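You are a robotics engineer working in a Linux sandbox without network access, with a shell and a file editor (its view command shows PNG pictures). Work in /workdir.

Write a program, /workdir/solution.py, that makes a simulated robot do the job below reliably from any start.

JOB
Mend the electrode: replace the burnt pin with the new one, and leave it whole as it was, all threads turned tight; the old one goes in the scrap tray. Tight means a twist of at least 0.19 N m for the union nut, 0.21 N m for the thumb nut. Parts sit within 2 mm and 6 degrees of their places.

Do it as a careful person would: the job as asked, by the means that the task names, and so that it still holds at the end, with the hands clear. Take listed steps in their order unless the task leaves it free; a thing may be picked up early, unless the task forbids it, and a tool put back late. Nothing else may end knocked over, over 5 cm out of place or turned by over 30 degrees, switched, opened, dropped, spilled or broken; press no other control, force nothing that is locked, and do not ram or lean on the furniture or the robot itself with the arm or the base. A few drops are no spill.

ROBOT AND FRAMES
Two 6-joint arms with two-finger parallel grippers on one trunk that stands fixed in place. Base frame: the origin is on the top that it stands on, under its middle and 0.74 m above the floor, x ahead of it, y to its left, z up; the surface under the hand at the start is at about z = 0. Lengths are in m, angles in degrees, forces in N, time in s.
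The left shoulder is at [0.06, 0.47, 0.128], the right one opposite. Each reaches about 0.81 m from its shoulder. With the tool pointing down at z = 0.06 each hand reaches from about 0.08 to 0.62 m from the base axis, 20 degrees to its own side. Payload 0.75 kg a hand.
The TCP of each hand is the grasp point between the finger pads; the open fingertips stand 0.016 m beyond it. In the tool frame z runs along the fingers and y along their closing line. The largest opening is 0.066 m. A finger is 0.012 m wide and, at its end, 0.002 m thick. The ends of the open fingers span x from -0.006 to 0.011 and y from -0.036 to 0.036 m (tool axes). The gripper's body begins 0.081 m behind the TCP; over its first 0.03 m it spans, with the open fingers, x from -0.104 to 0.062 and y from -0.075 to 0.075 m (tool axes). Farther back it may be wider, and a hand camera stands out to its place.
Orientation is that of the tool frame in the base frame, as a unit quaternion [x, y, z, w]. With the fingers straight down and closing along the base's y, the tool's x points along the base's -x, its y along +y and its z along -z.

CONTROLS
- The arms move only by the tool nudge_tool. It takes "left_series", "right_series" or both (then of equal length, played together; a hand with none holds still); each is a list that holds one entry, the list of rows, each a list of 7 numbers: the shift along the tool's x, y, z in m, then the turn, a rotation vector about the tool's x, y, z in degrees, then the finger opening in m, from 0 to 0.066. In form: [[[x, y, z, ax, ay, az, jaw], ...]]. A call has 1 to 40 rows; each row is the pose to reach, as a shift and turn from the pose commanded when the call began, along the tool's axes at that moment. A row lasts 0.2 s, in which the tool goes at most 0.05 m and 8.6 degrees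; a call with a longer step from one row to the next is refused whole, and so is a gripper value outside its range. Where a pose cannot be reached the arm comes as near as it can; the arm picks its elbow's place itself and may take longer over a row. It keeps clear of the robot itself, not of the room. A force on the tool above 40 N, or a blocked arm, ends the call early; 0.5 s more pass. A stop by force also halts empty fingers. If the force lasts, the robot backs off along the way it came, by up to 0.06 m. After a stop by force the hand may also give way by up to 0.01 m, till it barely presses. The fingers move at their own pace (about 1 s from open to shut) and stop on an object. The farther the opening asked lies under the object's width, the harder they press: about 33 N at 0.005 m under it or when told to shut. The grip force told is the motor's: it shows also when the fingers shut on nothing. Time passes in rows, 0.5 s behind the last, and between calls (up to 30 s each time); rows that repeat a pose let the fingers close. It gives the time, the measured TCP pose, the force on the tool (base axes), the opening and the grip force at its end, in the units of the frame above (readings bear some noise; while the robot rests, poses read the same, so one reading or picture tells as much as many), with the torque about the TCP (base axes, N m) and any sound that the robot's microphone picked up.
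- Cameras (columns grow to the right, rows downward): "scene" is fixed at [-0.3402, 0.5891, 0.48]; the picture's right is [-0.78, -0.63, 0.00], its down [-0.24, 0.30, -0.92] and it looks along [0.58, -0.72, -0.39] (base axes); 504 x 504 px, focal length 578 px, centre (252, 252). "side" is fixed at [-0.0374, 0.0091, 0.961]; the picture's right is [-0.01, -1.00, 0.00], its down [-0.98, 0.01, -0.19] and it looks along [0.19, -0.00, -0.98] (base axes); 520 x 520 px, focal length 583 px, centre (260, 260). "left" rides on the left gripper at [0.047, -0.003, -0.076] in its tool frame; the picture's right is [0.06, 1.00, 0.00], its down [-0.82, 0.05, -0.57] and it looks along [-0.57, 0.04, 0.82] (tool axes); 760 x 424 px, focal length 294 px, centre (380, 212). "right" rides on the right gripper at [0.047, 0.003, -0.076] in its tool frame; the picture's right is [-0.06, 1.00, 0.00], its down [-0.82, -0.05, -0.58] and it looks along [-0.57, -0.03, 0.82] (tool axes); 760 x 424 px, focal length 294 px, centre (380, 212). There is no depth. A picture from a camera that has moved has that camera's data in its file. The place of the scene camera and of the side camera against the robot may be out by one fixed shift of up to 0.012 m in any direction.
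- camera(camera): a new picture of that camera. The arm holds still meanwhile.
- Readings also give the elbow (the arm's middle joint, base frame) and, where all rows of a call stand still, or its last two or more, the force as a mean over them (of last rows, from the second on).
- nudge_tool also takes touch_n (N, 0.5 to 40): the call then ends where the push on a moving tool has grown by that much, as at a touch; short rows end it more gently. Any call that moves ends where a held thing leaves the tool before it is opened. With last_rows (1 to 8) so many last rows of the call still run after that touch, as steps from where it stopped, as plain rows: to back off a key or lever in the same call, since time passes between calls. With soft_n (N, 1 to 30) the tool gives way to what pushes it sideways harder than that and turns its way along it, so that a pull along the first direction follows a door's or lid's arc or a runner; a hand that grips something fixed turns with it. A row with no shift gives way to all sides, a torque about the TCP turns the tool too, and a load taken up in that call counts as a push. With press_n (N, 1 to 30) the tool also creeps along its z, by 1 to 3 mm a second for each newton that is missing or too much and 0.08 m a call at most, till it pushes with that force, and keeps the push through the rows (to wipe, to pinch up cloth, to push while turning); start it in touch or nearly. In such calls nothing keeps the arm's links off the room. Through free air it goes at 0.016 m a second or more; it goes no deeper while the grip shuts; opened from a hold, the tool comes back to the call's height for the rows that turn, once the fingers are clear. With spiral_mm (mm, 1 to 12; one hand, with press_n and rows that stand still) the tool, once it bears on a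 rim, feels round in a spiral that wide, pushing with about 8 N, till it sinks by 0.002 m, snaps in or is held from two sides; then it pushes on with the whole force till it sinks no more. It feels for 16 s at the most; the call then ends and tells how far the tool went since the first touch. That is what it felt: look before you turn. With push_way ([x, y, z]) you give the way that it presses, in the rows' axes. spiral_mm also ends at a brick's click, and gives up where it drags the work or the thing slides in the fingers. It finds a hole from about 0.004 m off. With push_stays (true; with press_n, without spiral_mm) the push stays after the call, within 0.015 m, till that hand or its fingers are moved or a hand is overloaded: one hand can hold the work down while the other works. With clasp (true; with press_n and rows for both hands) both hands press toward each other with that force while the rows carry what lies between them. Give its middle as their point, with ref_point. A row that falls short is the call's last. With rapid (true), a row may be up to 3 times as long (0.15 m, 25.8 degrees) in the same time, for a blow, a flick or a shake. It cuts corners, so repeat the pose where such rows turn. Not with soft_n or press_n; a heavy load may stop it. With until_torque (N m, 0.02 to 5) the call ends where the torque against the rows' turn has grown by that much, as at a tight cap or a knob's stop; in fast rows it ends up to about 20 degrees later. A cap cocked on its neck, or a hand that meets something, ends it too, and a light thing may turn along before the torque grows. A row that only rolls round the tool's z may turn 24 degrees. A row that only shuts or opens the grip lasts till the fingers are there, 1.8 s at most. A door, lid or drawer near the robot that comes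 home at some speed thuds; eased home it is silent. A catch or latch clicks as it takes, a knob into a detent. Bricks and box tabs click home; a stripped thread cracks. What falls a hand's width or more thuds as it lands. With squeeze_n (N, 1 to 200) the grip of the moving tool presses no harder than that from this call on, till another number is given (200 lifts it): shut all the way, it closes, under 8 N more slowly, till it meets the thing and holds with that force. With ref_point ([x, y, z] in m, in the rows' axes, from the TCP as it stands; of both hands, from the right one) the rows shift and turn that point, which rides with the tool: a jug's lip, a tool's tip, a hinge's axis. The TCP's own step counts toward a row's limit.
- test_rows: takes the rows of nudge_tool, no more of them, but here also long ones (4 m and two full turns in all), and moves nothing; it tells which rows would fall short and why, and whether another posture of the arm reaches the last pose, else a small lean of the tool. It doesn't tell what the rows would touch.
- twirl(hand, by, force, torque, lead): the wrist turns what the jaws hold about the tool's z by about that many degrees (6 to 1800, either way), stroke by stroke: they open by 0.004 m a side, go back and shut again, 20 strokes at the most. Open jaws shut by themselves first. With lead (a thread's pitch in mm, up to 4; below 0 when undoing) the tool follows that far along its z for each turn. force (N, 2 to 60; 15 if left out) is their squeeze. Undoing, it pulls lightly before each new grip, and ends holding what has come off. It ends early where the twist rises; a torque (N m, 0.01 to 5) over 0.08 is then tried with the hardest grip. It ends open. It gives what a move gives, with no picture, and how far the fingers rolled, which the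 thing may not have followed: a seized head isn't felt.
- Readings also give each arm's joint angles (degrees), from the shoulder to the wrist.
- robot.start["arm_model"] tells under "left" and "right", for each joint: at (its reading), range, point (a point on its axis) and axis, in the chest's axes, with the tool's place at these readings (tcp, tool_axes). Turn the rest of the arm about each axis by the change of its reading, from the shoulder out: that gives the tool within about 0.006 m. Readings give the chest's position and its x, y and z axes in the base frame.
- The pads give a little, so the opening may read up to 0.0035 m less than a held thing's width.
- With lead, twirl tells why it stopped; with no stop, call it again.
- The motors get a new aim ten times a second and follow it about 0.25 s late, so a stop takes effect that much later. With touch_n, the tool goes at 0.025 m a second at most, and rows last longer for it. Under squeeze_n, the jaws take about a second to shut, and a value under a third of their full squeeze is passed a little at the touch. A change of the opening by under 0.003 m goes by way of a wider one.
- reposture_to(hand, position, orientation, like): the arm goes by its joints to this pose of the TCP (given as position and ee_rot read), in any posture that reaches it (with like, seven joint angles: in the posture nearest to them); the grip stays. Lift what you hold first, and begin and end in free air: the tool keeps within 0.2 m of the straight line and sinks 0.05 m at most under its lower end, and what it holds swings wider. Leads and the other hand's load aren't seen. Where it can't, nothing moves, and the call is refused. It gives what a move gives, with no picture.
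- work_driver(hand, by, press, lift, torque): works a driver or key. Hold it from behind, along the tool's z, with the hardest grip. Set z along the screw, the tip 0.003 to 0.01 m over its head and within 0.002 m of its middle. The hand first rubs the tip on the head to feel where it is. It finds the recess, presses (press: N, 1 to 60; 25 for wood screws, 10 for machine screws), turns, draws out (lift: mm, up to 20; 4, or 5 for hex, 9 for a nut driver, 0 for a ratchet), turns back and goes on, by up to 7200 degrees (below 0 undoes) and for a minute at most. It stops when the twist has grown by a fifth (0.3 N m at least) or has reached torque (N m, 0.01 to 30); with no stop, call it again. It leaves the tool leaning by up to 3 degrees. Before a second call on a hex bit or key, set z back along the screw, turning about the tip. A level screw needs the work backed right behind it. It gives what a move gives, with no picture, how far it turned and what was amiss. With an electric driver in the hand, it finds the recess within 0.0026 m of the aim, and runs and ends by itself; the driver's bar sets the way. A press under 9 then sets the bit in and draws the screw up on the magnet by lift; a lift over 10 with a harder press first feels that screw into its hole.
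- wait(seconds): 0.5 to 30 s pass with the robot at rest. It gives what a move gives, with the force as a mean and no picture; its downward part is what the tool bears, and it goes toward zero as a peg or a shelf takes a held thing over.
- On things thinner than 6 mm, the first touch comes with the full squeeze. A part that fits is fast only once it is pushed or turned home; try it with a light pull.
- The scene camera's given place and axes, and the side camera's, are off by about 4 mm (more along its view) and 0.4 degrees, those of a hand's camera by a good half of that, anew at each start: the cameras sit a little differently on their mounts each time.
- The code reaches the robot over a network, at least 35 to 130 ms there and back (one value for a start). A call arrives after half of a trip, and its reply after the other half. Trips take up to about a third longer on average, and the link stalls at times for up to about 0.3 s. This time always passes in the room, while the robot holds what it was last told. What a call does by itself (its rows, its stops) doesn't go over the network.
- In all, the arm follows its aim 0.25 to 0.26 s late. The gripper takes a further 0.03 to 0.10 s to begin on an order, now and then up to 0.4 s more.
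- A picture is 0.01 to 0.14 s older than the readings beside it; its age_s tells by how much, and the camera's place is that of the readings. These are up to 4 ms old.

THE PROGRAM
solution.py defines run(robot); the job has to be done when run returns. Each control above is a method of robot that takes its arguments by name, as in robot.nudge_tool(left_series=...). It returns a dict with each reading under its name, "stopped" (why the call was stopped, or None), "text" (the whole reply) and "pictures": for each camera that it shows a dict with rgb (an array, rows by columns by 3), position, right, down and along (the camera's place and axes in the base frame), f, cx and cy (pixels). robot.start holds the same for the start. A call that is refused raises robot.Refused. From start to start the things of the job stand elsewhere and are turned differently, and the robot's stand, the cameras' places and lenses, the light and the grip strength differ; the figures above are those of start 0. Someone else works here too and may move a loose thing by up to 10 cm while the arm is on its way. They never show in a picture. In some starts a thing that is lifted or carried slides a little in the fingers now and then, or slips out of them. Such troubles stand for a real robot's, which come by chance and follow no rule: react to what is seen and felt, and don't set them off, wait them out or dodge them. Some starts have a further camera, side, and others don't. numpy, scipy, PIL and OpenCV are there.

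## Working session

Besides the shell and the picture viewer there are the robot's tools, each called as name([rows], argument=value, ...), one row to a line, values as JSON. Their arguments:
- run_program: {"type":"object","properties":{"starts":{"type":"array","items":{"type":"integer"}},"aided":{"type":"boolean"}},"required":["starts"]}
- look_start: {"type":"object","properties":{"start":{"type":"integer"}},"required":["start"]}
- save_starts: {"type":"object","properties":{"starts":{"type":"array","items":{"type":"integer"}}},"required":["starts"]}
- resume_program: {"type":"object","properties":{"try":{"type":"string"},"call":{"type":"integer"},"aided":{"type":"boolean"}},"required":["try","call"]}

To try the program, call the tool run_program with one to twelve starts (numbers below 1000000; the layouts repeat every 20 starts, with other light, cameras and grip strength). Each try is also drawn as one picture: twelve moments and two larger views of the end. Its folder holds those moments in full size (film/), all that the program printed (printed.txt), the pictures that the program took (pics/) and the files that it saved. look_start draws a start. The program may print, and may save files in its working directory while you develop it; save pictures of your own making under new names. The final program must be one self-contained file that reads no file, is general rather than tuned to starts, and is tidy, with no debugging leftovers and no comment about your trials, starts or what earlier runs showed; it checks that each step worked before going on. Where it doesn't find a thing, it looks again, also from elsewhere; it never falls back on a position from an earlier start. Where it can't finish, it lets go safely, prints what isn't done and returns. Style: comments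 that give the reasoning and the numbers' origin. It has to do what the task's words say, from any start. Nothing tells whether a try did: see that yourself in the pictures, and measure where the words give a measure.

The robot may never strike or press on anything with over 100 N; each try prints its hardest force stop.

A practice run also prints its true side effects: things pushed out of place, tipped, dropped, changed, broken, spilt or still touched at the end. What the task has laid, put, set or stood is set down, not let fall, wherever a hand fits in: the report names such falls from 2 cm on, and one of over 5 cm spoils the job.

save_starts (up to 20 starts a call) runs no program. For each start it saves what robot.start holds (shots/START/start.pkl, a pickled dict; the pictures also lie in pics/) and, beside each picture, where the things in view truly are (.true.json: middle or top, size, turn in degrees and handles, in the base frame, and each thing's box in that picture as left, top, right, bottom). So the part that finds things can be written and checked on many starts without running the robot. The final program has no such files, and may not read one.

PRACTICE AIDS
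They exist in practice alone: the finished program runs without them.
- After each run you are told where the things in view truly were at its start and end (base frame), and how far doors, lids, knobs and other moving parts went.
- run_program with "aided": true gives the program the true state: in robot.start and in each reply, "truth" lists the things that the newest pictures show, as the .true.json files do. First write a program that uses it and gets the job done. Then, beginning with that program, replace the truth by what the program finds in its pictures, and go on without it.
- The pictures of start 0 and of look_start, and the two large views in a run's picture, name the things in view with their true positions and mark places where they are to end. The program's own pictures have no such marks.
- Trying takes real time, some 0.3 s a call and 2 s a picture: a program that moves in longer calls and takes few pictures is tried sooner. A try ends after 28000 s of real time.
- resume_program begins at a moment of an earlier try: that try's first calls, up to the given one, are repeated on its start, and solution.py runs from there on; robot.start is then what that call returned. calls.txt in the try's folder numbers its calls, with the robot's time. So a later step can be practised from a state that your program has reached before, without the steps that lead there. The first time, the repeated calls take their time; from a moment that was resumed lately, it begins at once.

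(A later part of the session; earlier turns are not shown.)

```bash
cd /workdir; cat dev/p4_things.py dev/dbg.py dev/build.py dev/lib.py dev/mont.py
```

```text
# ---------------------------------------------------------------- the things of the job

# Hues in degrees. The bench and the steel parts have too little colour to count as any of them.
BROWN, BRASS, RED = (8, 32), (33, 62), (-15, 9)


class Thing:
    """A thing with its shape, its pose T (None while unknown), its tint, the tilts in degrees that it
    can rest at, and the turn after which it looks the same (0 if it is round)."""

    def __init__(self, name, shape, tint=None, rests=(0,), period=0, T=None):
        self.name, self.shape, self.tint, self.rests, self.period, self.T = name, shape, tint, rests, period, T
        self.clouds = [solid.cloud() for solid in shape]
        self.cloud = np.vstack(self.clouds)
        self.low, self.high = self.cloud.min(0), self.cloud.max(0)
        self.middle = (self.low + self.high) / 2
        self.size = np.linalg.norm(self.high - self.middle)

    @property
    def place(self):
        return apply(self.T, self.middle)

    def resting(self, xy, floor, rot):
        """Its pose when it lies turned by rot on a floor of that height, with its middle over xy."""
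        return pose([*(xy[:2] - (rot @ self.middle)[:2]), floor - (self.cloud @ rot[2]).min()], rot)

    def turns(self, tilt):
        """The ways it can be turned at this tilt, close enough for a fit to bridge the gaps."""
        period = self.period if tilt % 180 == 0 else 360
        return [turn(yaw * DEG * UP) @ turn([0, tilt * DEG, 0])
                for yaw in np.arange(0, max(period, 1), 10 if self.size > 0.03 else 20)]


class Part(Thing):
    """A part of the electrode. In mm: its seat on the jig (x, z), the height at which its foot comes
    free of the rest, its width between the fingers, the TCP's height over its foot for a grip from
    above, and the height of the place to grip it by when it has fallen over. A nut has a thread:
    its pitch in mm and the number of turns."""

    def __init__(self, name, shape, tint, rests, seat, free, width, grip, belly, thread=None, period=0):
        super().__init__(name, shape, tint, rests, period)
        self.seat = pose([seat[0] * MM, 0, seat[1] * MM])
        self.free, self.width, self.grip, self.belly = free * MM, width * MM, grip * MM, belly * MM
        self.pitch, self.turns_on = (thread[0] * MM, thread[1]) if thread else (0, 0)
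        # Where it comes to rest when it is dropped into place: a nut on the start of its thread.
        self.loose = raised(self.seat, self.pitch * self.turns_on)
        self.jaw = min(self.width + 0.014, WIDE_OPEN)


# All sizes are in mm, measured from hand camera pictures taken from several sides. The jig's frame is on
# the bench under the electrode's axis, with x along the plate.
STUDS = (58, -58)
PLATE_TOP, TRAY_FLOOR, HOLDER_FLOOR = 10 * MM, 4 * MM, 4 * MM
JIG = ([Solid(0, 9.3, 1.5, 'tb', core=(84, 54)), Solid(10, 26, 21, ''), Solid(26, 59.9, 14.9, 'th', holes=[(0, 0, 8.9)])]
       + [Solid(10, 11, 7.4, 't', at=(x, y)) for x in (-75, 75) for y in (-45, 45)]
       + [Solid(10, 72, 8, 'tbs', at=(x, 0)) for x in STUDS] + [Solid(72, 96.8, 3.9, 't', at=(x, 0), r_top=3) for x in STUDS])
TRAY = [Solid(0, 3.9, 8, '', core=(57, 42)), Solid(0, 27.5, 8, 't', core=(57, 42), hollow=True)]
HOLDER = [Solid(0, 16, 5, 'tbh', core=(20, 20), holes=[(0, 0, 8.8)])]
PIN = [Solid(0, 10, 8, 'tbs'), Solid(10, 56, 5, 's'), Solid(56, 66, 5, 'st', r_top=1.2)]
SLEEVE = [Solid(0, 24, 8, 'tbshu', holes=[(0, 0, 5.45)])]
FACE = [Solid(0, 3.6, 14.75, 'tbsu', holes=[(0, 0, 8.9)]), Solid(3.6, 27.8, 11.9, 'tbsh', holes=[(0, 0, 5.75)])]
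UNION_NUT = [Solid(0, 12, 20.7, 'bsu', holes=[(0, 0, 15.4)]), Solid(12, 17.9, 20.7, 'tshu', holes=[(0, 0, 12.8)])]
GUARD = [Solid(0, 9.6, 6.9, 'tbh', core=(65, 18), holes=[(0, 0, 14.2)] + [(x, 0, 4.8) for x in STUDS])]
THUMB_NUT = [Solid(0, 6, 8.9, 'tbsu', holes=[(0, 0, 4.4)]), Solid(6, 17.9, 13.7, 'tbsh', holes=[(0, 0, 4.4)])]
# The robot's trunk: a foot, and a pole that leans back by 0.42 m a metre.
MAST = [Solid(0, 50, 48, ''), Solid(50, 95, 40, '')] + [
    Solid(z, z + 30, 22, '', at=(-0.42 * (z - 75), 0)) for z in range(95, 400, 30)]


# ---------------------------------------------------------------- room for the hand

TIP = 0.0155                            # the fingertips' z in the tool's frame
PAD = np.array([0.003, 0.0, 0.0115])    # the middle of the pads near the tips, which is where they bear
# The gripper's body as the task gives it, drawn out backward to take in the wrist, and the camera.
HAND_BOXES = np.array([[[-104, -75, -200], [62, 75, -81]], [[30, -25, -110], [70, 25, -62]]]) * MM


def box_gap(points, low, high):
    return np.maximum(low - points, points - high).max(1).min(initial=1)


def corners(low, high):
    return np.stack(np.meshgrid(*np.c_[low, high]), -1).reshape(-1, 3)


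def hand_gap(tool, jaw, points):
    """How near the hand comes to the points or to the bench. The fingertips are meant to come close to
    the bench, so they count as 10 mm farther from it than they are."""
    points = apply(inv(tool), points)
    x, y, z = points.T
    back = np.clip(TIP - z, 0, 0.09)   # the fingers widen from their tips by the slopes of FINGER_EDGES
    fingers = np.max([-0.001 - 0.37 * back - x, x - 0.0085 - 0.2 * back, z - TIP, -0.081 - z,
                      jaw / 2 - np.abs(y), np.abs(y) - jaw / 2 - 0.002 - 0.45 * back], axis=0)
    tips = apply(tool, corners([-0.001, -jaw / 2, TIP], [0.0085, jaw / 2, TIP]))
    return min(fingers.min(initial=1), tips[:, 2].min() + 0.01,
               *(min(box_gap(points, *box), apply(tool, corners(*box))[:, 2].min()) for box in HAND_BOXES))


class Bench:
    """A map of where the bench is bare, in cells of 5 mm."""

    CELL, LOW, HIGH = 0.005, np.array([-0.3, -0.55]), np.array([0.6, 0.55])

    def __init__(self, views, things):
        x, y = np.meshgrid(*(np.arange(a, b, self.CELL) for a, b in zip(self.LOW, self.HIGH)), indexing='ij')
        self.cells = np.stack([x, y, 0 * x], -1)
        bare = np.zeros(x.shape, np.uint8)
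        for view in views:
            seen = apply(inv(view.arm.camera(view)), self.cells)
            ok = view.shows(seen)
            u, v = view.project(seen[ok]).round().astype(int).T
            bare[ok] |= self.bare_pixels(view)[v, u]
        # Under the known things the bench is taken to go on, since they are reckoned with by their shapes.
        for thing in things:
            points = apply(thing.T, thing.cloud)
            hull = cv2.convexHull(np.stack(self.index(points[points[:, 2] < 0.1])[::-1], 1).astype(np.int32))
            cv2.fillConvexPoly(bare, hull, 1)
            cv2.polylines(bare, [hull], True, 1, 5)
        bare = cv2.morphologyEx(bare, cv2.MORPH_CLOSE, np.ones((5, 5), np.uint8))
        self.room = cv2.distanceTransform(bare, cv2.DIST_L2, 5) * self.CELL
        # What else stands there is of unknown height. It is taken to rise from its border by 2 in 1,
        # a little steeper than the leaflet leans.
        heights = np.minimum(2 * cv2.distanceTransform(1 - bare, cv2.DIST_L2, 5) * self.CELL, 0.27)
        slope = (self.cells + heights[..., None] * UP)[::3, ::3].reshape(-1, 3)
        self.cloud = slope[(slope[:, 2] > 0) & (slope[:, 2] < 0.27)]

    @staticmethod
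    def bare_pixels(view):
        """The bench is the picture's largest patch without edges, and any other of the same colour."""
        smooth = ~cv2.dilate(view.edgy(0.035).astype(np.uint8), np.ones((3, 3))).astype(bool) & (view.blind == 0)
        _, labels, stats, _ = cv2.connectedComponentsWithStats(smooth.astype(np.uint8), connectivity=4)
        large = [k for k in np.argsort(-stats[:, cv2.CC_STAT_AREA]) if k and stats[k, cv2.CC_STAT_AREA] > 1500]
        colours = np.log([view.rgb[labels == k].mean(0) + 1 for k in large])
        return np.isin(labels, [k for k, colour in zip(large, colours)
                                if np.abs(colour - colours[0]).max() < 0.25 and np.ptp(colour - colours[0]) < 0.04])

    def index(self, points):
        return tuple(np.clip(((points[:, :2] - self.LOW) / self.CELL).round().astype(int),
                             0, np.array(self.cells.shape[:2]) - 1).T)

    def room_at(self, points):
        """How far the points are from the border of the bare bench."""
        return self.room[self.index(points)]


import pickle, base64, zlib, time, sys
np.set_printoptions(precision=2, suppress=True, linewidth=200)
class Spy:
    """dev only: counts and logs calls"""
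    def __init__(s, robot):
        s._r=robot; s.start=robot.start; s.Refused=robot.Refused; s.n=RESUME_CALL; s.log=[]; s.truth=robot.start.get('truth'); s.clock=0
    def __getattr__(s,name):
        if name.startswith('_'): raise AttributeError(name)
        def f(**k):
            r=getattr(s._r,name)(**k)
            s.n+=1
            s.truth=r.get('truth',s.truth); s.clock=r.get('clock',s.clock)
            s.log.append((s.n,name,k,{a:b for a,b in r.items() if a not in('pictures',)}))
            if r.get('stopped'): print(s.n,'STOPPED',name,r['stopped'])
            return r
        return f
    def __reduce__(s): return (int,())
def truth(robot,name,near=None):
    L=[t for t in robot.truth or [] if t['name']==name and 'centre' in t]
    if not L: return None
    return min(L,key=lambda t:np.linalg.norm(np.array(t['centre'][:2])-near[:2])) if near is not None else L[0]
def show(a,tag='',goal=None):
    T=a.tool; e=''
    if goal is not None:
        s,an=a.miss(goal); e=f'miss {s*1000} {an/DEG:.2f}'
    print(a.robot.n,a.robot.clock,a.name,tag,T[:3,3]*1000,'tilt',T[:2,2]/DEG,'yaw',round(yaw_of(T)/DEG,1),e,'F',a.force,'T',a.reply[a.name+'_wrist_torque'],'o',round(a.opening*1000,1),a.grip)
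def extra(r):
    return {k:v for k,v in r.items() if not k.startswith(('left_','right_','chest')) and k not in('text','truth','pictures')}
def draw(view,items,name,sc=2):
    im=cv2.resize(view.rgb[...,::-1],None,fx=sc,fy=sc,interpolation=cv2.INTER_CUBIC)
    for k,(shape,T) in enumerate(items):
        P,_=view.visible_edges(T,shape,[o for j,o in enumerate(items) if j!=k])
        for u in view.project(apply(T,P)): cv2.circle(im,tuple(((u+.5)*sc-.5).round().astype(int).tolist()),1,[(0,255,0),(255,0,255),(255,255,0),(0,255,255)][k%4],-1)
    cv2.imwrite(name,im)
import types, io
class _P(pickle.Pickler):
    def persistent_id(s,o):
        if isinstance(o,Spy): return 'spy'
        if isinstance(o,type) and globals().get(o.__name__) is o and o.__module__==Spy.__module__: return 'cls:'+o.__name__
    def reducer_override(s,o):
        if type(o).__module__==Spy.__module__ and not isinstance(o,type) and globals().get(type(o).__name__) is type(o):
            return (object.__new__ if False else copyreg._reconstructor,(type(o),object,None),o.__dict__)
        return NotImplemented
import copyreg
def checkpoint(robot,state):
    b=io.BytesIO(); _P(b).dump(state)
    open(f'ck_{robot.n}.pkl','wb').write(b.getvalue()); print('checkpoint',robot.n)
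def restore(robot):
    class U(pickle.Unpickler):
        def persistent_load(s,i): return robot if i=='spy' else globals()[i[4:]]
    return U(io.BytesIO(zlib.decompress(base64.b64decode(RESUME_STATE)))).load()
import sys,base64,zlib,glob
# usage: build.py main.py [run call]
src=''.join(open(f).read() for f in sorted(glob.glob('/workdir/dev/p[0-9]_*.py')))
call=0; st=''
if len(sys.argv)>2:
    call=int(sys.argv[3]); st=base64.b64encode(zlib.compress(open(f'/workdir/runs/{sys.argv[2]}/ck_{call}.pkl','rb').read())).decode()
src+=f'\nRESUME_CALL={call}\nRESUME_STATE="{st}"\n'+open('/workdir/dev/dbg.py').read()+''.join(open('/workdir/dev/'+m).read() for m in sys.argv[1].split(','))
open('/workdir/solution.py','w').write(src); compile(src,'s','exec')
import pickle,sys,glob
import numpy as np
for f in sorted(glob.glob('/workdir/dev/p[0-9]_*.py')): exec(open(f).read())
np.set_printoptions(precision=2,suppress=True,linewidth=200)
def views(*runs):
    D={}
    for r in runs:
        for v in pickle.load(open(f'/workdir/runs/{r}/log.pkl','rb'))[1]: D[v[0]]=v
    return D
def mkview(v):
    w=View(dict(rgb=v[2],f=294.1,cx=380,cy=212)); w.mask_fingers(inv(v[6]),v[4]); return w
def crop(view,items,c,half=70,sc=3):
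    im=cv2.resize(view.rgb[...,::-1],None,fx=sc,fy=sc,interpolation=cv2.INTER_CUBIC)
    for k,(shape,T) in enumerate(items):
        P,_=view.visible_edges(T,shape,[o for j,o in enumerate(items) if j!=k])
        for u in view.project(apply(T,P)): cv2.circle(im,tuple(((u+.5)*sc-.5).round().astype(int).tolist()),1,[(0,255,0),(255,0,255),(255,255,0),(0,255,255)][k%4],-1)
    im=np.pad(im,((half*sc*2,)*2,(half*sc*2,)*2,(0,0))); u,v=(np.clip(c,-half,[760+half,424+half]).astype(int)+2*half)*sc
    return im[v-half*sc:v+half*sc,u-half*sc:u+half*sc].copy()
def sheet(ims,cols,name='/tmp/m.png'):
    ims=list(ims)
    while len(ims)%cols: ims.append(ims[0]*0)
    cv2.imwrite(name,np.vstack([np.hstack(ims[i:i+cols]) for i in range(0,len(ims),cols)]))
import sys
from PIL import Image, ImageDraw
def mont(files,out,cols=2,scale=1.0,crop=None):
    ims=[Image.open(f).convert('RGB') for f in files]
    if crop: ims=[i.crop(crop) for i in ims]
    ims=[i.resize((int(i.width*scale),int(i.height*scale)),Image.LANCZOS) for i in ims]
    w=max(i.width for i in ims); h=max(i.height for i in ims)
    M=Image.new('RGB',(w*cols,h*((len(ims)+cols-1)//cols)))
    d=ImageDraw.Draw(M)
    for k,i in enumerate(ims):
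        M.paste(i,((k%cols)*w,(k//cols)*h)); d.text(((k%cols)*w+3,(k//cols)*h+3),'/'.join(files[k].split('/')[-3:]).replace('pics/',''),fill=(255,255,0))
    M.save(out)
if __name__=='__main__':
    a=sys.argv[1:]; cols=int(a[0]); sc=float(a[1]); crop=None; a=a[2:]
    if ',' in a[0]: crop=tuple(int(x) for x in a[0].split(',')); a=a[1:]
    mont(a,'/tmp/m.png',cols,sc,crop)
```

```bash
cd /workdir; cat dev/base0.py dev/m4.py dev/m5.py dev/m6.py; ls runs; ls shots/0 shots/0/pics 2>/dev/null; ls /tmp/dev_backup_1
```

```text
import numpy as np, json, pickle, time
from scipy.spatial.transform import Rotation as Rot
import cv2
np.set_printoptions(precision=4, suppress=True, linewidth=200)
def down(yaw=0.0):
    # tool z down; tool x along base -x at yaw 0
    return Rot.from_euler('z', yaw, degrees=True).as_matrix() @ np.diag([-1.,1.,-1.])
class Bot:
    def __init__(s, robot):
        s.r=robot; s.last=robot.start; s.jaw={h:robot.start[h+'_opening'] for h in('left','right')}
        s.log=[]; s.n=0
    def pose(s,h):
        return np.array(s.last[h+'_position']), Rot.from_quat(s.last[h+'_ee_rot']).as_matrix()
    def call(s,name,**k):
        t=time.time()
        r=getattr(s.r,name)(**k); s.n+=1
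        if 'left_position' in r: s.last=r
        s.log.append((name,k,{a:b for a,b in r.items() if a!='pictures'}))
        return r
    def rel(s,h,dp,dR=None,jaw=None,step=0.03,ang=8,hold=0,**k):
        p,R=s.pose(h)
        if jaw is not None: s.jaw[h]=jaw
        d=R.T@np.array(dp,float)
        w=np.zeros(3) if dR is None else R.T@np.degrees(Rot.from_matrix(dR).as_rotvec())
        n=max(1,int(np.ceil(max(np.linalg.norm(d)/step,np.linalg.norm(w)/ang))))
        rows=[[*(d*i/n),*(w*i/n),s.jaw[h]] for i in range(1,n+1)]
        rows+=[rows[-1]]*hold
        rows=[[float(x) for x in r] for r in rows]
        return s.call('nudge_tool',**{h+'_series':[rows]},**k)
    def to(s,h,pos,R=None,it=1,**k):
        for i in range(it):
            p,R0=s.pose(h)
            r=s.rel(h,np.array(pos)-p,None if R is None else R@R0.T,**k)
            s.show(h,pos,R)
        return r
    def show(s,h,pos=None,R=None):
        p,R0=s.pose(h); L=s.last
        e='' if pos is None else f' err {(p-pos)*1000}'
        if R is not None: e+=f' rot {np.degrees(Rot.from_matrix(R0@R.T).as_rotvec()).round(1)}'
        print(s.n,L['clock'],h,p,e,'F',L[h+'_force'],'T',L[h+'_wrist_torque'],'o',L[h+'_opening'],L[h+'_grip_force'],'q',L[h+'_joint angles'],L['stopped'])
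    def pic(s,c):
        r=s.call('camera',camera=c); return r['pictures'][c]
    def save(s):
        pickle.dump(s.log,open('log.pkl','wb'))
def side(a,J,p,d,el,yaw,jaw=.066):
    # camera looks at p from distance d, elevation el
    R=turn([0,0,yaw*DEG])@turn([0,(55-el)*DEG*-1,0])@np.diag([-1.,1,-1])
    look=R@a.lens[:3,2]; cam=np.array(p)-d*look
    G=pose(cam-R@a.lens[:3,3],R)
    print('side',G[:3,3],a.reaches(G))
    if a.reaches(G):
        a.move(G,jaw=jaw); snap(a,J)
def main(robot):
    global A
    A,J=restore(robot); a=A['right']; c=J[:3,3]
    go(a,c+[0,0,.125],0,fine=True,jaw=.04); go(a,c+[0,0,.091],0,fine=True,step=.006)
    a.set_jaw(0); show(a,'shut')
    park(a,J,[.21,-.28],.091-.060,.04,up=.16)
    for d,yaw in (([-.03,-.0,.15],0),([0,0.0,.13],60),([-.03,0,.11],0),([0,-.03,.12],90),([-.015,0,.125],0)):
        go(a,c+d,yaw,jaw=.054); sight(a,J,FIXED)
    checkpoint(robot,(A,J))
    for p in ([.21,-.28],[.21,-.19],[.13,-.21],[.13,-.28]):
        go(a,[p[0]-.04,p[1],.13],0,jaw=.066); snap(a,J)
        go(a,[p[0]-.03,p[1],.10],0); snap(a,J)
        go(a,[p[0],p[1]-.03,.10],90); snap(a,J)
    go(a,c+[0,0,.15],0)
    checkpoint(robot,(A,J))
def main(robot):
    global A
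    A,J=restore(robot); a=A['right']; c=J[:3,3]
    def st(tag):
        print(robot.n,tag,'yaw',round(yaw_of(a.tool)/DEG,2),'cmd lag',round((a.command[5]-a.q[5])/DEG,2),'T',a.reply['right_wrist_torque'],a.opening,a.grip,extra(a.reply), [l for l in a.reply['text'].split('\n') if 'heard' in l or 'mean' in l])
    roll(a,90,.034); a.set_jaw(0); st('shut')
    roll(a,30,0,hold=2); st('undo30')
    for i in range(4): roll(a,-7,0,hold=2); st('-7')
    for i in range(14): roll(a,-3,0,hold=2); st('-3')
    a.look(); print(truth(robot,'thumb nut',c+[0,-.058,0]))
    for i in range(6): roll(a,-10,0,hold=2); st('-10')
    a.look(); print(truth(robot,'thumb nut',c+[0,-.058,0]))
    for i in range(12): roll(a,3,0,hold=2); st('+3')
    a.look(); print(truth(robot,'thumb nut',c+[0,-.058,0]))
def pick(a,J,xy,z,w,up=.15,yaw=0):
    go(a,[*xy,up],yaw,jaw=w); go(a,[*xy,z+.035],yaw,fine=True); snap(a,J); go(a,[*xy,z],yaw,fine=True,step=.008)
    a.set_jaw(0); show(a,'shut'); snap(a,J); go(a,[*xy,up],yaw); snap(a,J)
def put(a,J,z0,z,w,up=.15,yaw=0):
    c=J[:3,3]
    go(a,c+[0,0,up],yaw); go(a,c+[0,0,z0],yaw,fine=True); sight(a,J,FIXED); go(a,c+[0,0,z0],yaw,fine=True)
    go(a,c+[0,0,z],yaw,step=.005,free=False); snap(a,J); a.set_jaw(w); show(a,'open'); snap(a,J)
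def main(robot):
    global A
    A,J=restore(robot); a=A['right']; c=J[:3,3]
    pick(a,J,c[:2],.078,.03)
    park(a,J,[.21,-.12],.078-.050,.03,up=.15)
    for d,yaw in (([-.03,-.0,.13],0),([0,0.0,.125],60)):
        go(a,c+d,yaw,jaw=.054); sight(a,J,FIXED)
    pick(a,J,c[:2],.098,.025,up=.16)
    park(a,J,[.02,-.11],.098-.040,.025,up=.16)
    for d,yaw in (([-.03,-.0,.13],0),([0,0.0,.11],60),([0,-.02,.12],90),([0,0,.09],0)):
        go(a,c+d,yaw,jaw=.054); sight(a,J,FIXED)
    go(a,c+[0,0,.15])
    checkpoint(robot,(A,J))
    pick(a,J,[.21,-.19],.062,.025,up=.16)
    put(a,J,.125,.098,.025,up=.16); go(a,c+[0,0,.15]); snap(a,J); print(truth(robot,'new pin'))
    s=truth(robot,'insulating sleeve')['centre']
    pick(a,J,s[:2],.028,.03)
    put(a,J,.14,.078,.03); go(a,c+[0,0,.15]); snap(a,J); print(truth(robot,'insulating sleeve'))
    pick(a,J,[.208,-.277],.031,.04)
    put(a,J,.143,.091,.04); go(a,c+[0,0,.15]); snap(a,J); print(truth(robot,'copper electrode face'))
    pick(a,J,[.131,-.279],.019,.054)
    checkpoint(robot,(A,J))
    put(a,J,.115,.075,.05); print(truth(robot,'union nut'))
    go(a,c+[0,0,.075],fine=True)
    checkpoint(robot,(A,J))
    def st(tag):
        print(robot.n,tag,'yaw',round(yaw_of(a.tool)/DEG,2),'z',round(a.tool[2,3]*1000,1),'cmd lag',round((a.command[5]-a.q[5])/DEG,2),'F',a.force,'T',a.reply['right_wrist_torque'],a.opening,a.grip,[l for l in a.reply['text'].split('\n') if 'heard' in l])
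    for i in range(7):
        roll(a,a.q[5]/DEG+160,.048,pre=[.048])
        roll(a,-320,0,pre=[0],rate=15,dz=-.0013,until_torque=.08); st('run'); s=a.reply['stopped']; a.look(); print(truth(robot,'union nut'))
        if s: break
    for i in range(14):
        roll(a,-3,0,hold=2); st('-3')
        if a.command[5]-a.q[5]>3*DEG: break
    a.set_jaw(.05); snap(a,J); print(truth(robot,'union nut'))
    checkpoint(robot,(A,J))
002_start0
003_start0
003_start1
003_start7
004_start0
005_start0
006_start0
007_start0
008_start0
009_start0
010_start0
011_start0
shots/0:
pics
start.pkl

shots/0/pics:
000_left.json
000_left.png
000_left.true.json
000_right.json
000_right.png
000_right.true.json
000_scene.json
000_scene.png
000_scene.true.json
000_side.json
000_side.png
000_side.true.json
a1.py
a10.py
a11.py
a2.py
a3.py
a4.py
a4b.py
a5.py
a6.py
a7.py
a8.py
a9.py
base0.py
build.py
bundle.py
dbg.py
e1.py
e2.py
kin.py
lib.py
m0.py
m1.py
m2.py
m3.py
m4.py
m5.py
m6.py
mont.py
p1_geom.py
p2_vis.py
p3_arm.py
vis.py
```

View /workdir/start0/pics/000_scene.png

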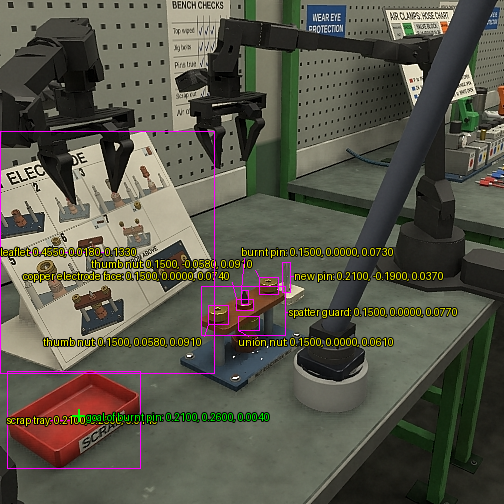

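View /workdir/start0/pics/000_side.png

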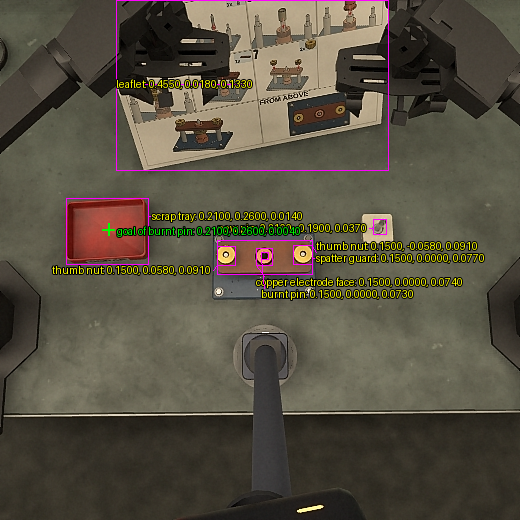

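```bash
cd /workdir; cat dev/m0.py dev/m1.py dev/m2.py dev/m3.py; cat runs/008_start0/printed.txt | head -80
```

```text
BOLTS=[(x,y) for x in(-75,75) for y in(-45,45)]
FIXED=[Solid(0,9.3,1.5,'tb',core=(84,54))]+[Solid(10,11,7.4,'t',at=b) for b in BOLTS]+[Solid(10,72,8,'bs',at=(x,0)) for x in(-58,58)]+[Solid(72,96.8,3,'t',at=(x,0)) for x in(-58,58)]+[Solid(10,52,21,'')]
GUARD=[Solid(71.5,81.5,6.9,'tbh',core=(65,18),holes=[(0,0,14.2)])]
NUT=lambda x:[Solid(88,99.9,13.7,'tbsh',at=(x,0),holes=[(0,0,4.4)])]
FACE=[Solid(70,87.4,11.95,'t')]
def sight(a,J,shape,others=(),first=False,name=None):
    v=a.look(); v.mask_fingers(inv(a.lens),a.opening)
    E,Jx=a.expect(a.q,J,a.errors)
    carry=adjoint(inv(J)@a.tool)
    doubt=Jx@a.doubt@Jx.T+carry@spread(0.5,0.2)@carry.T
    st=E
    if first:
        R,s=v.slide(E,shape,45); st=R@E
    f=v.fit(E,doubt,shape,others,start=st,scales=(6,4,2.5,1.5,1,.7) if first else (3,2,1.4,1,.7))
    t0=a.tool
    if f.share>.5: a.learn(a.q,J,f)
    d=a.tool@inv(t0)
    print(a.robot.n,'sight',a.name,round(f.share,2),f.count,'tool shift',(a.tool[:3,3]-t0[:3,3])*1000,untwist(d)[3:]/DEG)
    VIEWS.append((a.robot.n,a.name,v.rgb,a.q,a.opening,a.expect(a.q,J,a.errors)[0],a.lens,f.T))
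    if name: draw(v,[(shape,f.T)],name)
    return v
VIEWS=[]
def run(robot):
    robot=Spy(robot)
    try: main(robot)
    finally: pickle.dump((robot.log,VIEWS),open('log.pkl','wb'))
def main(robot):
    g=truth(robot,'spatter guard'); J=upright([*g['centre'][:2],0],-90*DEG); c=J[:3,3]
    A={h:Arm(robot,h) for h in('left','right')}
    ALL=FIXED+GUARD+NUT(58)+NUT(-58)+FACE
    for h,sg in(('left',1),('right',-1)):
        a=A[h]; p=a.tool[:3,3]
        a.move(fingers_down([p[0]-.02,p[1],.32],0),fingers_down([.15,sg*.27,.28],0),step=.035); show(a)
    a=A['right']; sg=-1
    a.move(fingers_down(c+[0,-.1,.24],0)); show(a)
    v=a.look(); print('lens',a.learn_lens(v),a.errors[14:17]*1000)
    for d,yaw in (([-.02,-.05,.22],0),([0,0,.18],-60),([0,0,.16],60),([0,-.058,.15],0)):
        G=fingers_down(c+d,yaw*DEG); a.move(G); show(a,'',G); sight(a,J,ALL,first=len(a.sightings)<3,name=f'd{robot.n}.jpg')
    print(a.errors[:6]/DEG,a.errors[6:8],a.errors[8:11]*1000,a.errors[11:14]/DEG,a.errors[14:17]*1000,a.errors[17:]/DEG)
    G=fingers_down(c+[0,-.058,.125],0); a.move(G,jaw=.045); a.settle(G); show(a,'',G); sight(a,J,ALL); a.settle(G); show(a,'',G)
    checkpoint(robot,(A,J))
    G=fingers_down(c+[0,-.058,.103],0); a.move(G,step=.005); show(a,'',G); a.settle(G); show(a,'',G); sight(a,J,ALL,name=f'd{robot.n}.jpg')
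    checkpoint(robot,(A,J))
    for i in range(4):
        r=robot.twirl(hand='right',by=-360,force=30,lead=-1.5); a.take(r); print(extra(r)); show(a); a.look(); print(truth(robot,'thumb nut',c+[0,-.058,0]))
def run(robot):
    robot=Spy(robot)
    try: main(robot)
    finally: pickle.dump((robot.log,VIEWS),open('log.pkl','wb'))
def rows_(a,rows,**o):
    a.take(a.robot.nudge_tool(**{a.name+'_series':[rows]},**o))
    if a.reply['stopped']: a.lose_track()
    else: a.command=a.solve(a.chain(a.command)[0]@twist(np.r_[rows[-1][:3],np.array(rows[-1][3:6])*DEG]),a.command+np.r_[0,0,0,0,0,rows[-1][5]*DEG],np.zeros(20))
def roll(a,ang,jaw,rate=23.5,hold=0,pre=[],**o):
    n=int(np.ceil(abs(ang)/rate))
    rows=[[0,0,0,0,0,0,j] for j in pre]+[[0,0,0,0,0,-ang*k/n,jaw] for k in range(1,n+1)]
    rows+=[rows[-1]]*hold
    rows_(a,rows,**o)
def main(robot):
    A,J=restore(robot); a=A['right']; c=J[:3,3]
    a.command=a.q.copy()
    t0=time.time()
    roll(a,-15,.036); show(a); print(a.q/DEG)
    for i in range(10):
        try:
            roll(a,330,0,pre=[0],**({'rapid':True,'rate':70} if i==1 else {}))
        except robot.Refused as e: print(e); roll(a,330,0,pre=[0])
        show(a,'rolled'); print(extra(a.reply),time.time()-t0)
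        z=a.tool[2,3]
        rows_(a,[[0,0,-.008,0,0,0,0]]*2); show(a,'pull'); print(extra(a.reply))
        if a.tool[2,3]-z>.003: break
        rows_(a,[[0,0,.008-.00115,0,0,0,0]]); show(a,'unpull')
        roll(a,-330,.034,pre=[.034]); show(a,'back')
        a.look(); print(truth(robot,'thumb nut',c+[0,-.058,0]),time.time()-t0)
        checkpoint(robot,(A,J))
    a.look(); print(truth(robot,'thumb nut',c+[0,-.058,0]),time.time()-t0)
    checkpoint(robot,(A,J))
def run(robot):
    robot=Spy(robot)
    try: main(robot)
    finally: pickle.dump((robot.log,VIEWS),open('log.pkl','wb'))
def rows_(a,rows,**o):
    a.take(a.robot.nudge_tool(**{a.name+'_series':[rows]},**o))
    if a.reply['stopped']: a.lose_track()
    else: a.command=a.solve(a.chain(a.command)[0]@twist(np.r_[rows[-1][:3],np.array(rows[-1][3:6])*DEG]),a.command+np.r_[0,0,0,0,0,rows[-1][5]*DEG],np.zeros(20))
    a.jaw=rows[-1][6]
def roll(a,ang,jaw,rate=23.5,hold=0,pre=[],dz=0,**o):
    n=int(np.ceil(abs(ang)/rate))
    rows=[[0,0,0,0,0,0,j] for j in pre]+[[0,0,-dz*k/n,0,0,-ang*k/n,jaw] for k in range(1,n+1)]
    rows+=[rows[-1]]*hold
    rows_(a,rows,**o)
def go(a,p,yaw=0,fine=False,**k):
    G=fingers_down(p,yaw*DEG); a.move(G,**k)
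    if fine: a.settle(G,.6*MM)
    show(a,'go',G)
def snap(a,J):
    v=a.look(); VIEWS.append((a.robot.n,a.name,v.rgb,a.q,a.opening,a.expect(a.q,J,a.errors)[0],a.lens,None)); print(a.robot.n,'snap')
def unyaw(a):
    roll(a,a.q[5]/DEG-79,a.jaw)
def undo(a,w,n,name,near):
    roll(a,a.q[5]/DEG-160,w)
    for i in range(16):
        roll(a,325,0,pre=[0],dz=.0011); show(a,'rolled')
        if i>=n:
            z=a.tool[2,3]
            rows_(a,[[0,0,-.01,0,0,0,0]]*2); show(a,'pull')
            if a.tool[2,3]-z>.002: return
            rows_(a,[[0,0,.01,0,0,0,0]])
        roll(a,-325,w,pre=[w])
        if n<3: a.look(); print(truth(a.robot,name,near))
def park(a,J,xy,z,w,up=.15,yaw=0):
    p=a.tool[:3,3]
    a.move(upright([0,0,up-p[2]])@a.tool,step=.012); unyaw(a) if not yaw else 0
    snap(a,J)
    go(a,[*xy,up],yaw); go(a,[*xy,z+.015],yaw); go(a,[*xy,z-.002],yaw,step=.005,free=False)
    a.set_jaw(w); go(a,[*xy,z+.05],yaw); snap(a,J);  go(a,[*xy,.15],yaw)
    checkpoint(a.robot,(A,J))
def main(robot):
    global A
    A,J=restore(robot); a=A['right']; c=J[:3,3]; a.jaw=0
    park(a,J,[.13,-.14],.103-.082,.04)
    go(a,c+[0,.058,.14],jaw=.04); sight(a,J,FIXED+GUARD+NUT(-58)+FACE); go(a,c+[0,.058,.125],fine=True); go(a,c+[0,.058,.103],fine=True,step=.006)
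    undo(a,.034,6,'thumb nut',c+[0,.058,0])
    park(a,J,[.13,-.21],.103-.082,.04)
    go(a,c+[0,0,.17],90,jaw=.064); sight(a,J,FIXED+GUARD+FACE); go(a,c+[0,0,.13],90,fine=True); go(a,c+[0,0,.087],90,fine=True,step=.008)
    a.set_jaw(0); show(a,'shut')
    park(a,J,[.04,-.22],.087-.072,.064,yaw=90)
    for d,yaw in (([-.02,-.03,.17],0),([0,0,.13],60),([0,0,.12],0)):
        go(a,c+d,yaw,jaw=.054); sight(a,J,FIXED+FACE)
    go(a,c+[0,0,.10],0,fine=True); go(a,c+[0,0,.073],0,fine=True,step=.006); snap(a,J)
    checkpoint(robot,(A,J))
    undo(a,.048,1,'union nut',c)
    checkpoint(robot,(A,J))
    park(a,J,[.13,-.28],.073-.052,.054,up=.16)
    for d,yaw in (([-.02,-.03,.17],0),([0,0,.13],60),([0,0,.12],0)):
        go(a,c+d,yaw,jaw=.054); sight(a,J,FIXED+FACE)
    checkpoint(robot,(A,J))
113 snap
114 STOPPED nudge_tool stopped in row 9 (right hand): the held thing left the tool; the commanded pose is now the measured one
114 199.4 right go [ 128.66 -139.9   151.18] tilt [-0.02  0.04] yaw -1.1 miss [ 1.34 -0.1  -1.18] 1.06 F [-1.  -4.5 -1.7] T [0.2, -0.15, 0.01] o 0.0 23.5
115 202.0 right go [ 130.85 -139.59   34.65] tilt [-0.01 -0.18] yaw -0.1 miss [-0.85 -0.41  1.35] 0.21 F [ 1.1  5.2 -1.3] T [0.04, 0.11, -0.04] o 0.0 23.5
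116 204.4 right go [ 128.71 -139.91   19.7 ] tilt [-0.03 -0.06] yaw 0.5 miss [ 1.29 -0.09 -0.7 ] 0.50 F [-0.3 -1.7 -2.5] T [0.14, -0.01, -0.01] o 0.0 23.3
118 208.4 right go [ 129.4  -139.61   69.98] tilt [-0.08 -0.07] yaw 0.0 miss [ 0.6  -0.39  1.02] 0.11 F [ 0.2  1.7 -1.8] T [-0.06, -0.1, 0.05] o 40.0 0.0
119 snap
120 211.0 right go [ 129.67 -140.12  150.07] tilt [-0.   -0.09] yaw -0.0 miss [ 0.33  0.12 -0.07] 0.09 F [1.3 7.6 0.9] T [-0.22, -0.05, -0.02] o 40.0 0.0
checkpoint 120
121 214.3 right go [150.53  56.79 141.53] tilt [ 0.08 -0.15] yaw -0.0 miss [-0.53  1.21 -1.53] 0.17 F [ -3.2 -21.4  -6.9] T [0.28, 0.07, -0.01] o 40.0 0.2
122 sight right 0.79 658 tool shift [-0.08 -0.23  0.14] [ 0.25 -0.17 -0.09]
125 219.2 right go [149.53  57.69 125.33] tilt [ 0.02 -0.13] yaw 0.0 miss [ 0.47  0.31 -0.33] 0.14 F [0.4 2.4 3. ] T [-0.32, -0.03, -0.01] o 40.0 0.0
130 227.3 right go [150.    58.48 102.64] tilt [ 0.13 -0.02] yaw -0.0 miss [ 0.   -0.48  0.36] 0.14 F [ -3.  -12.9  -3.8] T [0.2, 0.07, -0.01] o 40.0 0.1
132 232.5 right rolled [150.88  59.69 103.97] tilt [0.05 0.41] yaw -118.3  F [0.8 3.5 0.6] T [-0.04, 0.26, 0.01] o 26.3 33.0
134 240.2 right rolled [150.29  58.09 105.52] tilt [-0.05 -0.06] yaw -118.4  F [ 4.  16.3  9.1] T [-0.16, 0.14, -0.06] o 26.3 33.9
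136 247.8 right rolled [150.79  58.7  107.05] tilt [0.02 0.26] yaw -118.4  F [ 0.9  0.6 -0.2] T [-0.06, 0.12, -0.03] o 26.5 33.4
138 255.4 right rolled [150.39  58.71 108.04] tilt [-0.08  0.19] yaw -118.4  F [ -3.4 -16.   -5.1] T [0.24, 0.18, -0.03] o 27.0 32.9
140 263.0 right rolled [150.99  59.61 109.17] tilt [0.05 0.41] yaw -118.5  F [-0.7 -7.6 -2.7] T [0.09, 0.22, -0.01] o 26.5 33.1
142 270.6 right rolled [151.19  59.92 111.19] tilt [0.09 0.57] yaw -118.5  F [2.5 9.2 5. ] T [-0.09, 0.33, -0.04] o 26.2 33.3
144 278.3 right rolled [151.    58.93 112.06] tilt [0.12 0.31] yaw -118.1  F [ 0.  -0.5  0.4] T [-0.22, 0.04, -0.04] o 26.4 32.7
145 279.3 right pull [150.2   57.86 119.53] tilt [ 0.11 -0.1 ] yaw -118.0  F [ -3.4 -17.4  -6. ] T [0.26, 0.0, -0.02] o 26.4 32.8
148 snap
149 288.3 right go [ 129.14 -210.08  149.97] tilt [0.   0.75] yaw -0.2 miss [0.86 0.08 0.03] 0.78 F [-0.5 -0.9 -0.8] T [-0.17, -0.05, 0.02] o 26.3 32.5
150 290.9 right go [ 130.59 -209.28   35.97] tilt [-0.02 -0.01] yaw 0.4 miss [-0.59 -0.72  0.03] 0.36 F [ 1.1  3.8 -2.9] T [0.12, 0.03, -0.02] o 26.3 33.2
151 293.3 right go [ 129.95 -208.8    23.08] tilt [0.06 0.24] yaw 0.2 miss [ 0.05 -1.2  -4.08] 0.29 F [-0.7 -2.7 13.8] T [-0.35, 0.04, 0.05] o 26.3 32.7
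153 297.6 right go [ 129.78 -210.16   72.16] tilt [0.04 0.32] yaw 0.4 miss [ 0.22  0.16 -1.16] 0.50 F [-1.2 -3.2 -1. ] T [0.18, -0.18, 0.02] o 40.3 0.1
154 snap
155 300.2 right go [ 129.74 -210.17  150.52] tilt [0.01 0.29] yaw -0.1 miss [ 0.26  0.17 -0.52] 0.30 F [-0.7 -3.4 -1.3] T [0.0, -0.12, 0.02] o 40.3 0.1
checkpoint 155
156 304.4 right go [149.47   0.68 165.77] tilt [ 0.16 -0.74] yaw 90.1 miss [ 0.53 -0.68  4.23] 0.77 F [-1.6 -6.7 -3.4] T [0.12, -0.14, -0.01] o 64.3 0.0
157 sight right 0.85 436 tool shift [-0.41  0.22 -0.21] [-0.05 -0.17  0.05]
160 309.4 right go [149.78  -0.33 129.9 ] tilt [-0.09 -0.24] yaw 90.0 miss [0.22 0.33 0.1 ] 0.26 F [-1.  -7.3 -3. ] T [0.03, -0.05, -0.03] o 64.3 0.1
161 312.3 right go [149.91   0.42  87.72] tilt [-0.03  0.01] yaw 90.1 miss [ 0.09 -0.42 -0.72] 0.10 F [3.  8.5 1.7] T [-0.29, -0.02, 0.0] o 64.3 0.1
162 313.7 right shut [149.91   0.32  87.72] tilt [-0.03  0.01] yaw 90.1  F [1.  7.3 1.2] T [-0.27, -0.04, 0.0] o 49.1 33.5
164 snap
165 320.3 right go [  40.41 -219.65  151.61] tilt [0.1  1.04] yaw 89.8 miss [-0.41 -0.35 -1.61] 1.06 F [-0.9  1.8 -1.8] T [0.1, 0.06, -0.06] o 49.1 32.4
166 322.9 right go [  39.99 -220.21   29.72] tilt [ 0.17 -0.19] yaw 90.2 miss [0.01 0.21 0.28] 0.30 F [ 0.6 -4.2 -3.2] T [0.22, 0.1, -0.07] o 49.1 32.0
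167 325.4 right go [  40.38 -218.3    16.64] tilt [0.13 0.13] yaw 90.4 miss [-0.38 -1.7  -3.64] 0.41 F [ 1.8 -3.7 13.4] T [-0.28, 0.45, 0.09] o 49.1 32.8
169 329.2 right go [  39.57 -219.07   65.59] tilt [0.23 0.31] yaw 90.4 miss [ 0.43 -0.93 -0.59] 0.54 F [-0.8  0.7 -0.8] T [-0.05, -0.05, 0.06] o 64.1 0.1
170 snap
171 331.8 right go [  40.34 -220.96  149.92] tilt [0.04 0.3 ] yaw 89.8 miss [-0.34  0.96  0.08] 0.38 F [ 0.  -4.2 -2.4] T [0.26, 0.12, -0.03] o 64.1 0.0
checkpoint 171
172 336.0 right go [128.79 -29.42 166.92] tilt [-0.37 -0.88] yaw 0.0 miss [ 1.21 -0.58  3.08] 0.95 F [-0.7 -2.  -1.4] T [-0.07, -0.05, -0.04] o 54.1 0.0
173 sight right 0.76 515 tool shift [0.13 0.02 0.12] [-0.04  0.03  0.  ]
174 339.7 right go [148.83   1.21 129.34] tilt [ 0.03 -0.06] yaw 59.8 miss [ 1.17 -1.21  0.66] 0.23 F [2.2 7.8 1.3] T [0.05, -0.12, -0.03] o 54.1 0.0
175 sight right 0.8 433 tool shift [-0.17 -0.17 -0.14] [ 0.07 -0.06  0.06]
176 343.3 right go [150.3   -1.58 117.96] tilt [-0.19 -0.32] yaw 0.3 miss [-0.3   1.58  2.04] 0.48 F [-0.5  0.9 -0.7] T [-0.2, 0.0, -0.01] o 54.1 0.0
177 sight right 0.72 442 tool shift [ 0.08 -0.02  0.11] [-0.04  0.    0.01]
181 349.7 right go [149.91  -0.52  99.62] tilt [0.   0.01] yaw -0.1 miss [0.09 0.52 0.38] 0.09 F [-1.  -7.2 -3. ] T [0.28, -0.18, 0.05] o 54.1 0.2
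184 355.3 right go [150.14  -0.01  72.31] tilt [-0.01 -0.1 ] yaw -0.0 miss [-0.14  0.01  0.69] 0.11 F [-1.3  0.1 -0.7] T [-0.13, -0.09, 0.01] o 54.1 0.1
185 snap
checkpoint 185
187 360.7 right rolled [149.91   0.31  73.5 ] tilt [-0.03 -0.09] yaw -119.6  F [-1.9 -6.2 -0.3] T [0.43, -0.07, -0.05] o 40.3 30.3
{'name': 'union nut', 'centre': [0.15, 0.0, 0.062], 'size': [0.042, 0.042, 0.018], 'yaw': -134.0, 'tilt': 0, 'foot_top_z': [0.053, 0.071]}
190 368.6 right rolled [150.12   0.32  75.2 ] tilt [-0.03 -0.09] yaw -119.5  F [-2.5 -8.1 -0.4] T [0.02, -0.3, -0.03] o 40.5 33.2
191 369.6 right pull [149.74  -0.08  75.92] tilt [-0.23 -0.63] yaw -119.3  F [ -2.8 -11.7 -13. ] T [0.26, -0.2, -0.04] o 40.3 33.3
{'name': 'union nut', 'centre': [0.15, 0.0, 0.064], 'size': [0.042, 0.042, 0.018], 'yaw': -167.0, 'tilt': 0, 'foot_top_z': [0.055, 0.073]}
195 378.7 right rolled [150.81   1.13  75.82] tilt [0.16 0.04] yaw -120.0  F [-0.5  2.8 -0.5] T [-0.22, -0.16, -0.03] o 40.7 32.4
196 379.7 right pull [150.72   0.94  76.2 ] tilt [ 0.12 -0.12] yaw -119.7  F [ -1.7  -5.  -15.8] T [0.27, -0.22, -0.05] o 40.7 32.5
{'name': 'union nut', 'centre': [0.15, 0.0, 0.065], 'size': [0.042, 0.042, 0.018], 'yaw': 159.0, 'tilt': 0, 'foot_top_z': [0.056, 0.074]}
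200 388.3 right rolled [150.33   0.53  77.1 ] tilt [-0.08  0.  ] yaw -119.3  F [-1.3 -3.5  0.2] T [-0.14, -0.05, 0.04] o 41.4 32.8
201 389.3 right pull [149.97  -1.15  80.61] tilt [-0.27 -0.79] yaw -119.3  F [-0.9 -6.2 -6.1] T [0.25, -0.12, 0.0] o 41.4 32.8
checkpoint 201
204 snap
205 399.3 right go [ 129.48 -281.38  161.65] tilt [0.24 0.76] yaw -0.0 miss [ 0.52  1.38 -1.65] 0.80 F [-0.7 -2.6 -1.8] T [-0.07, -0.07, 0.03] o 41.4 32.5
206 402.1 right go [ 129.98 -278.95   36.76] tilt [-0.17  0.14] yaw 0.3 miss [ 0.02 -1.05 -0.76] 0.40 F [-0.2 -0.2 -3.1] T [0.14, -0.12, 0.02] o 41.4 33.2
207 404.6 right go [ 130.3  -278.92   20.45] tilt [-0.22  0.05] yaw -0.1 miss [-0.3  -1.08 -1.45] 0.23 F [1.6 2.5 6. ] T [-0.39, 0.19, -0.06] o 41.4 32.8
209 409.1 right go [ 129.61 -280.09   71.38] tilt [0.02 0.23] yaw -0.0 miss [ 0.39  0.09 -0.38] 0.24 F [-0.5 -0.7 -0.6] T [-0.09, -0.04, 0.01] o 54.4 0.0
210 snap
211 411.6 right go [ 129.63 -279.87  149.23] tilt [-0.22  0.07] yaw -0.2 miss [ 0.37 -0.13  0.77] 0.30 F [ 0.6  0.  -1. ] T [-0.24, 0.17, -0.01] o 54.4 0.1
checkpoint 211
212 415.5 right go [129.66 -29.89 166.75] tilt [-0.12 -0.65] yaw -0.0 miss [ 0.34 -0.11  3.25] 0.66 F [-0.8 -4.4 -2.4] T [0.13, -0.06, -0.03] o 54.4 0.0
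213 sight right 0.77 525 tool shift [0.01 0.3  0.03] [-0.04 -0.02 -0.04]
214 419.1 right go [149.83   1.13 129.47] tilt [-0.1   0.07] yaw 59.9 miss [ 0.17 -1.13  0.53] 0.15 F [0.9 6.7 2.1] T [-0.23, 0.15, 0.01] o 54.4 0.0
215 sight right 0.82 427 tool shift [-0.2  -0.09  0.06] [-0.01 -0.04  0.03]
216 422.8 right go [149.62  -1.34 119.84] tilt [ 0.09 -0.27] yaw 0.3 miss [0.38 1.34 0.16] 0.42 F [0.8 1.8 0.6] T [-0.29, -0.05, 0.03] o 54.4 0.1
217 sight right 0.71 436 tool shift [0.19 0.13 0.06] [-0.03  0.02  0.  ]
checkpoint 217
```

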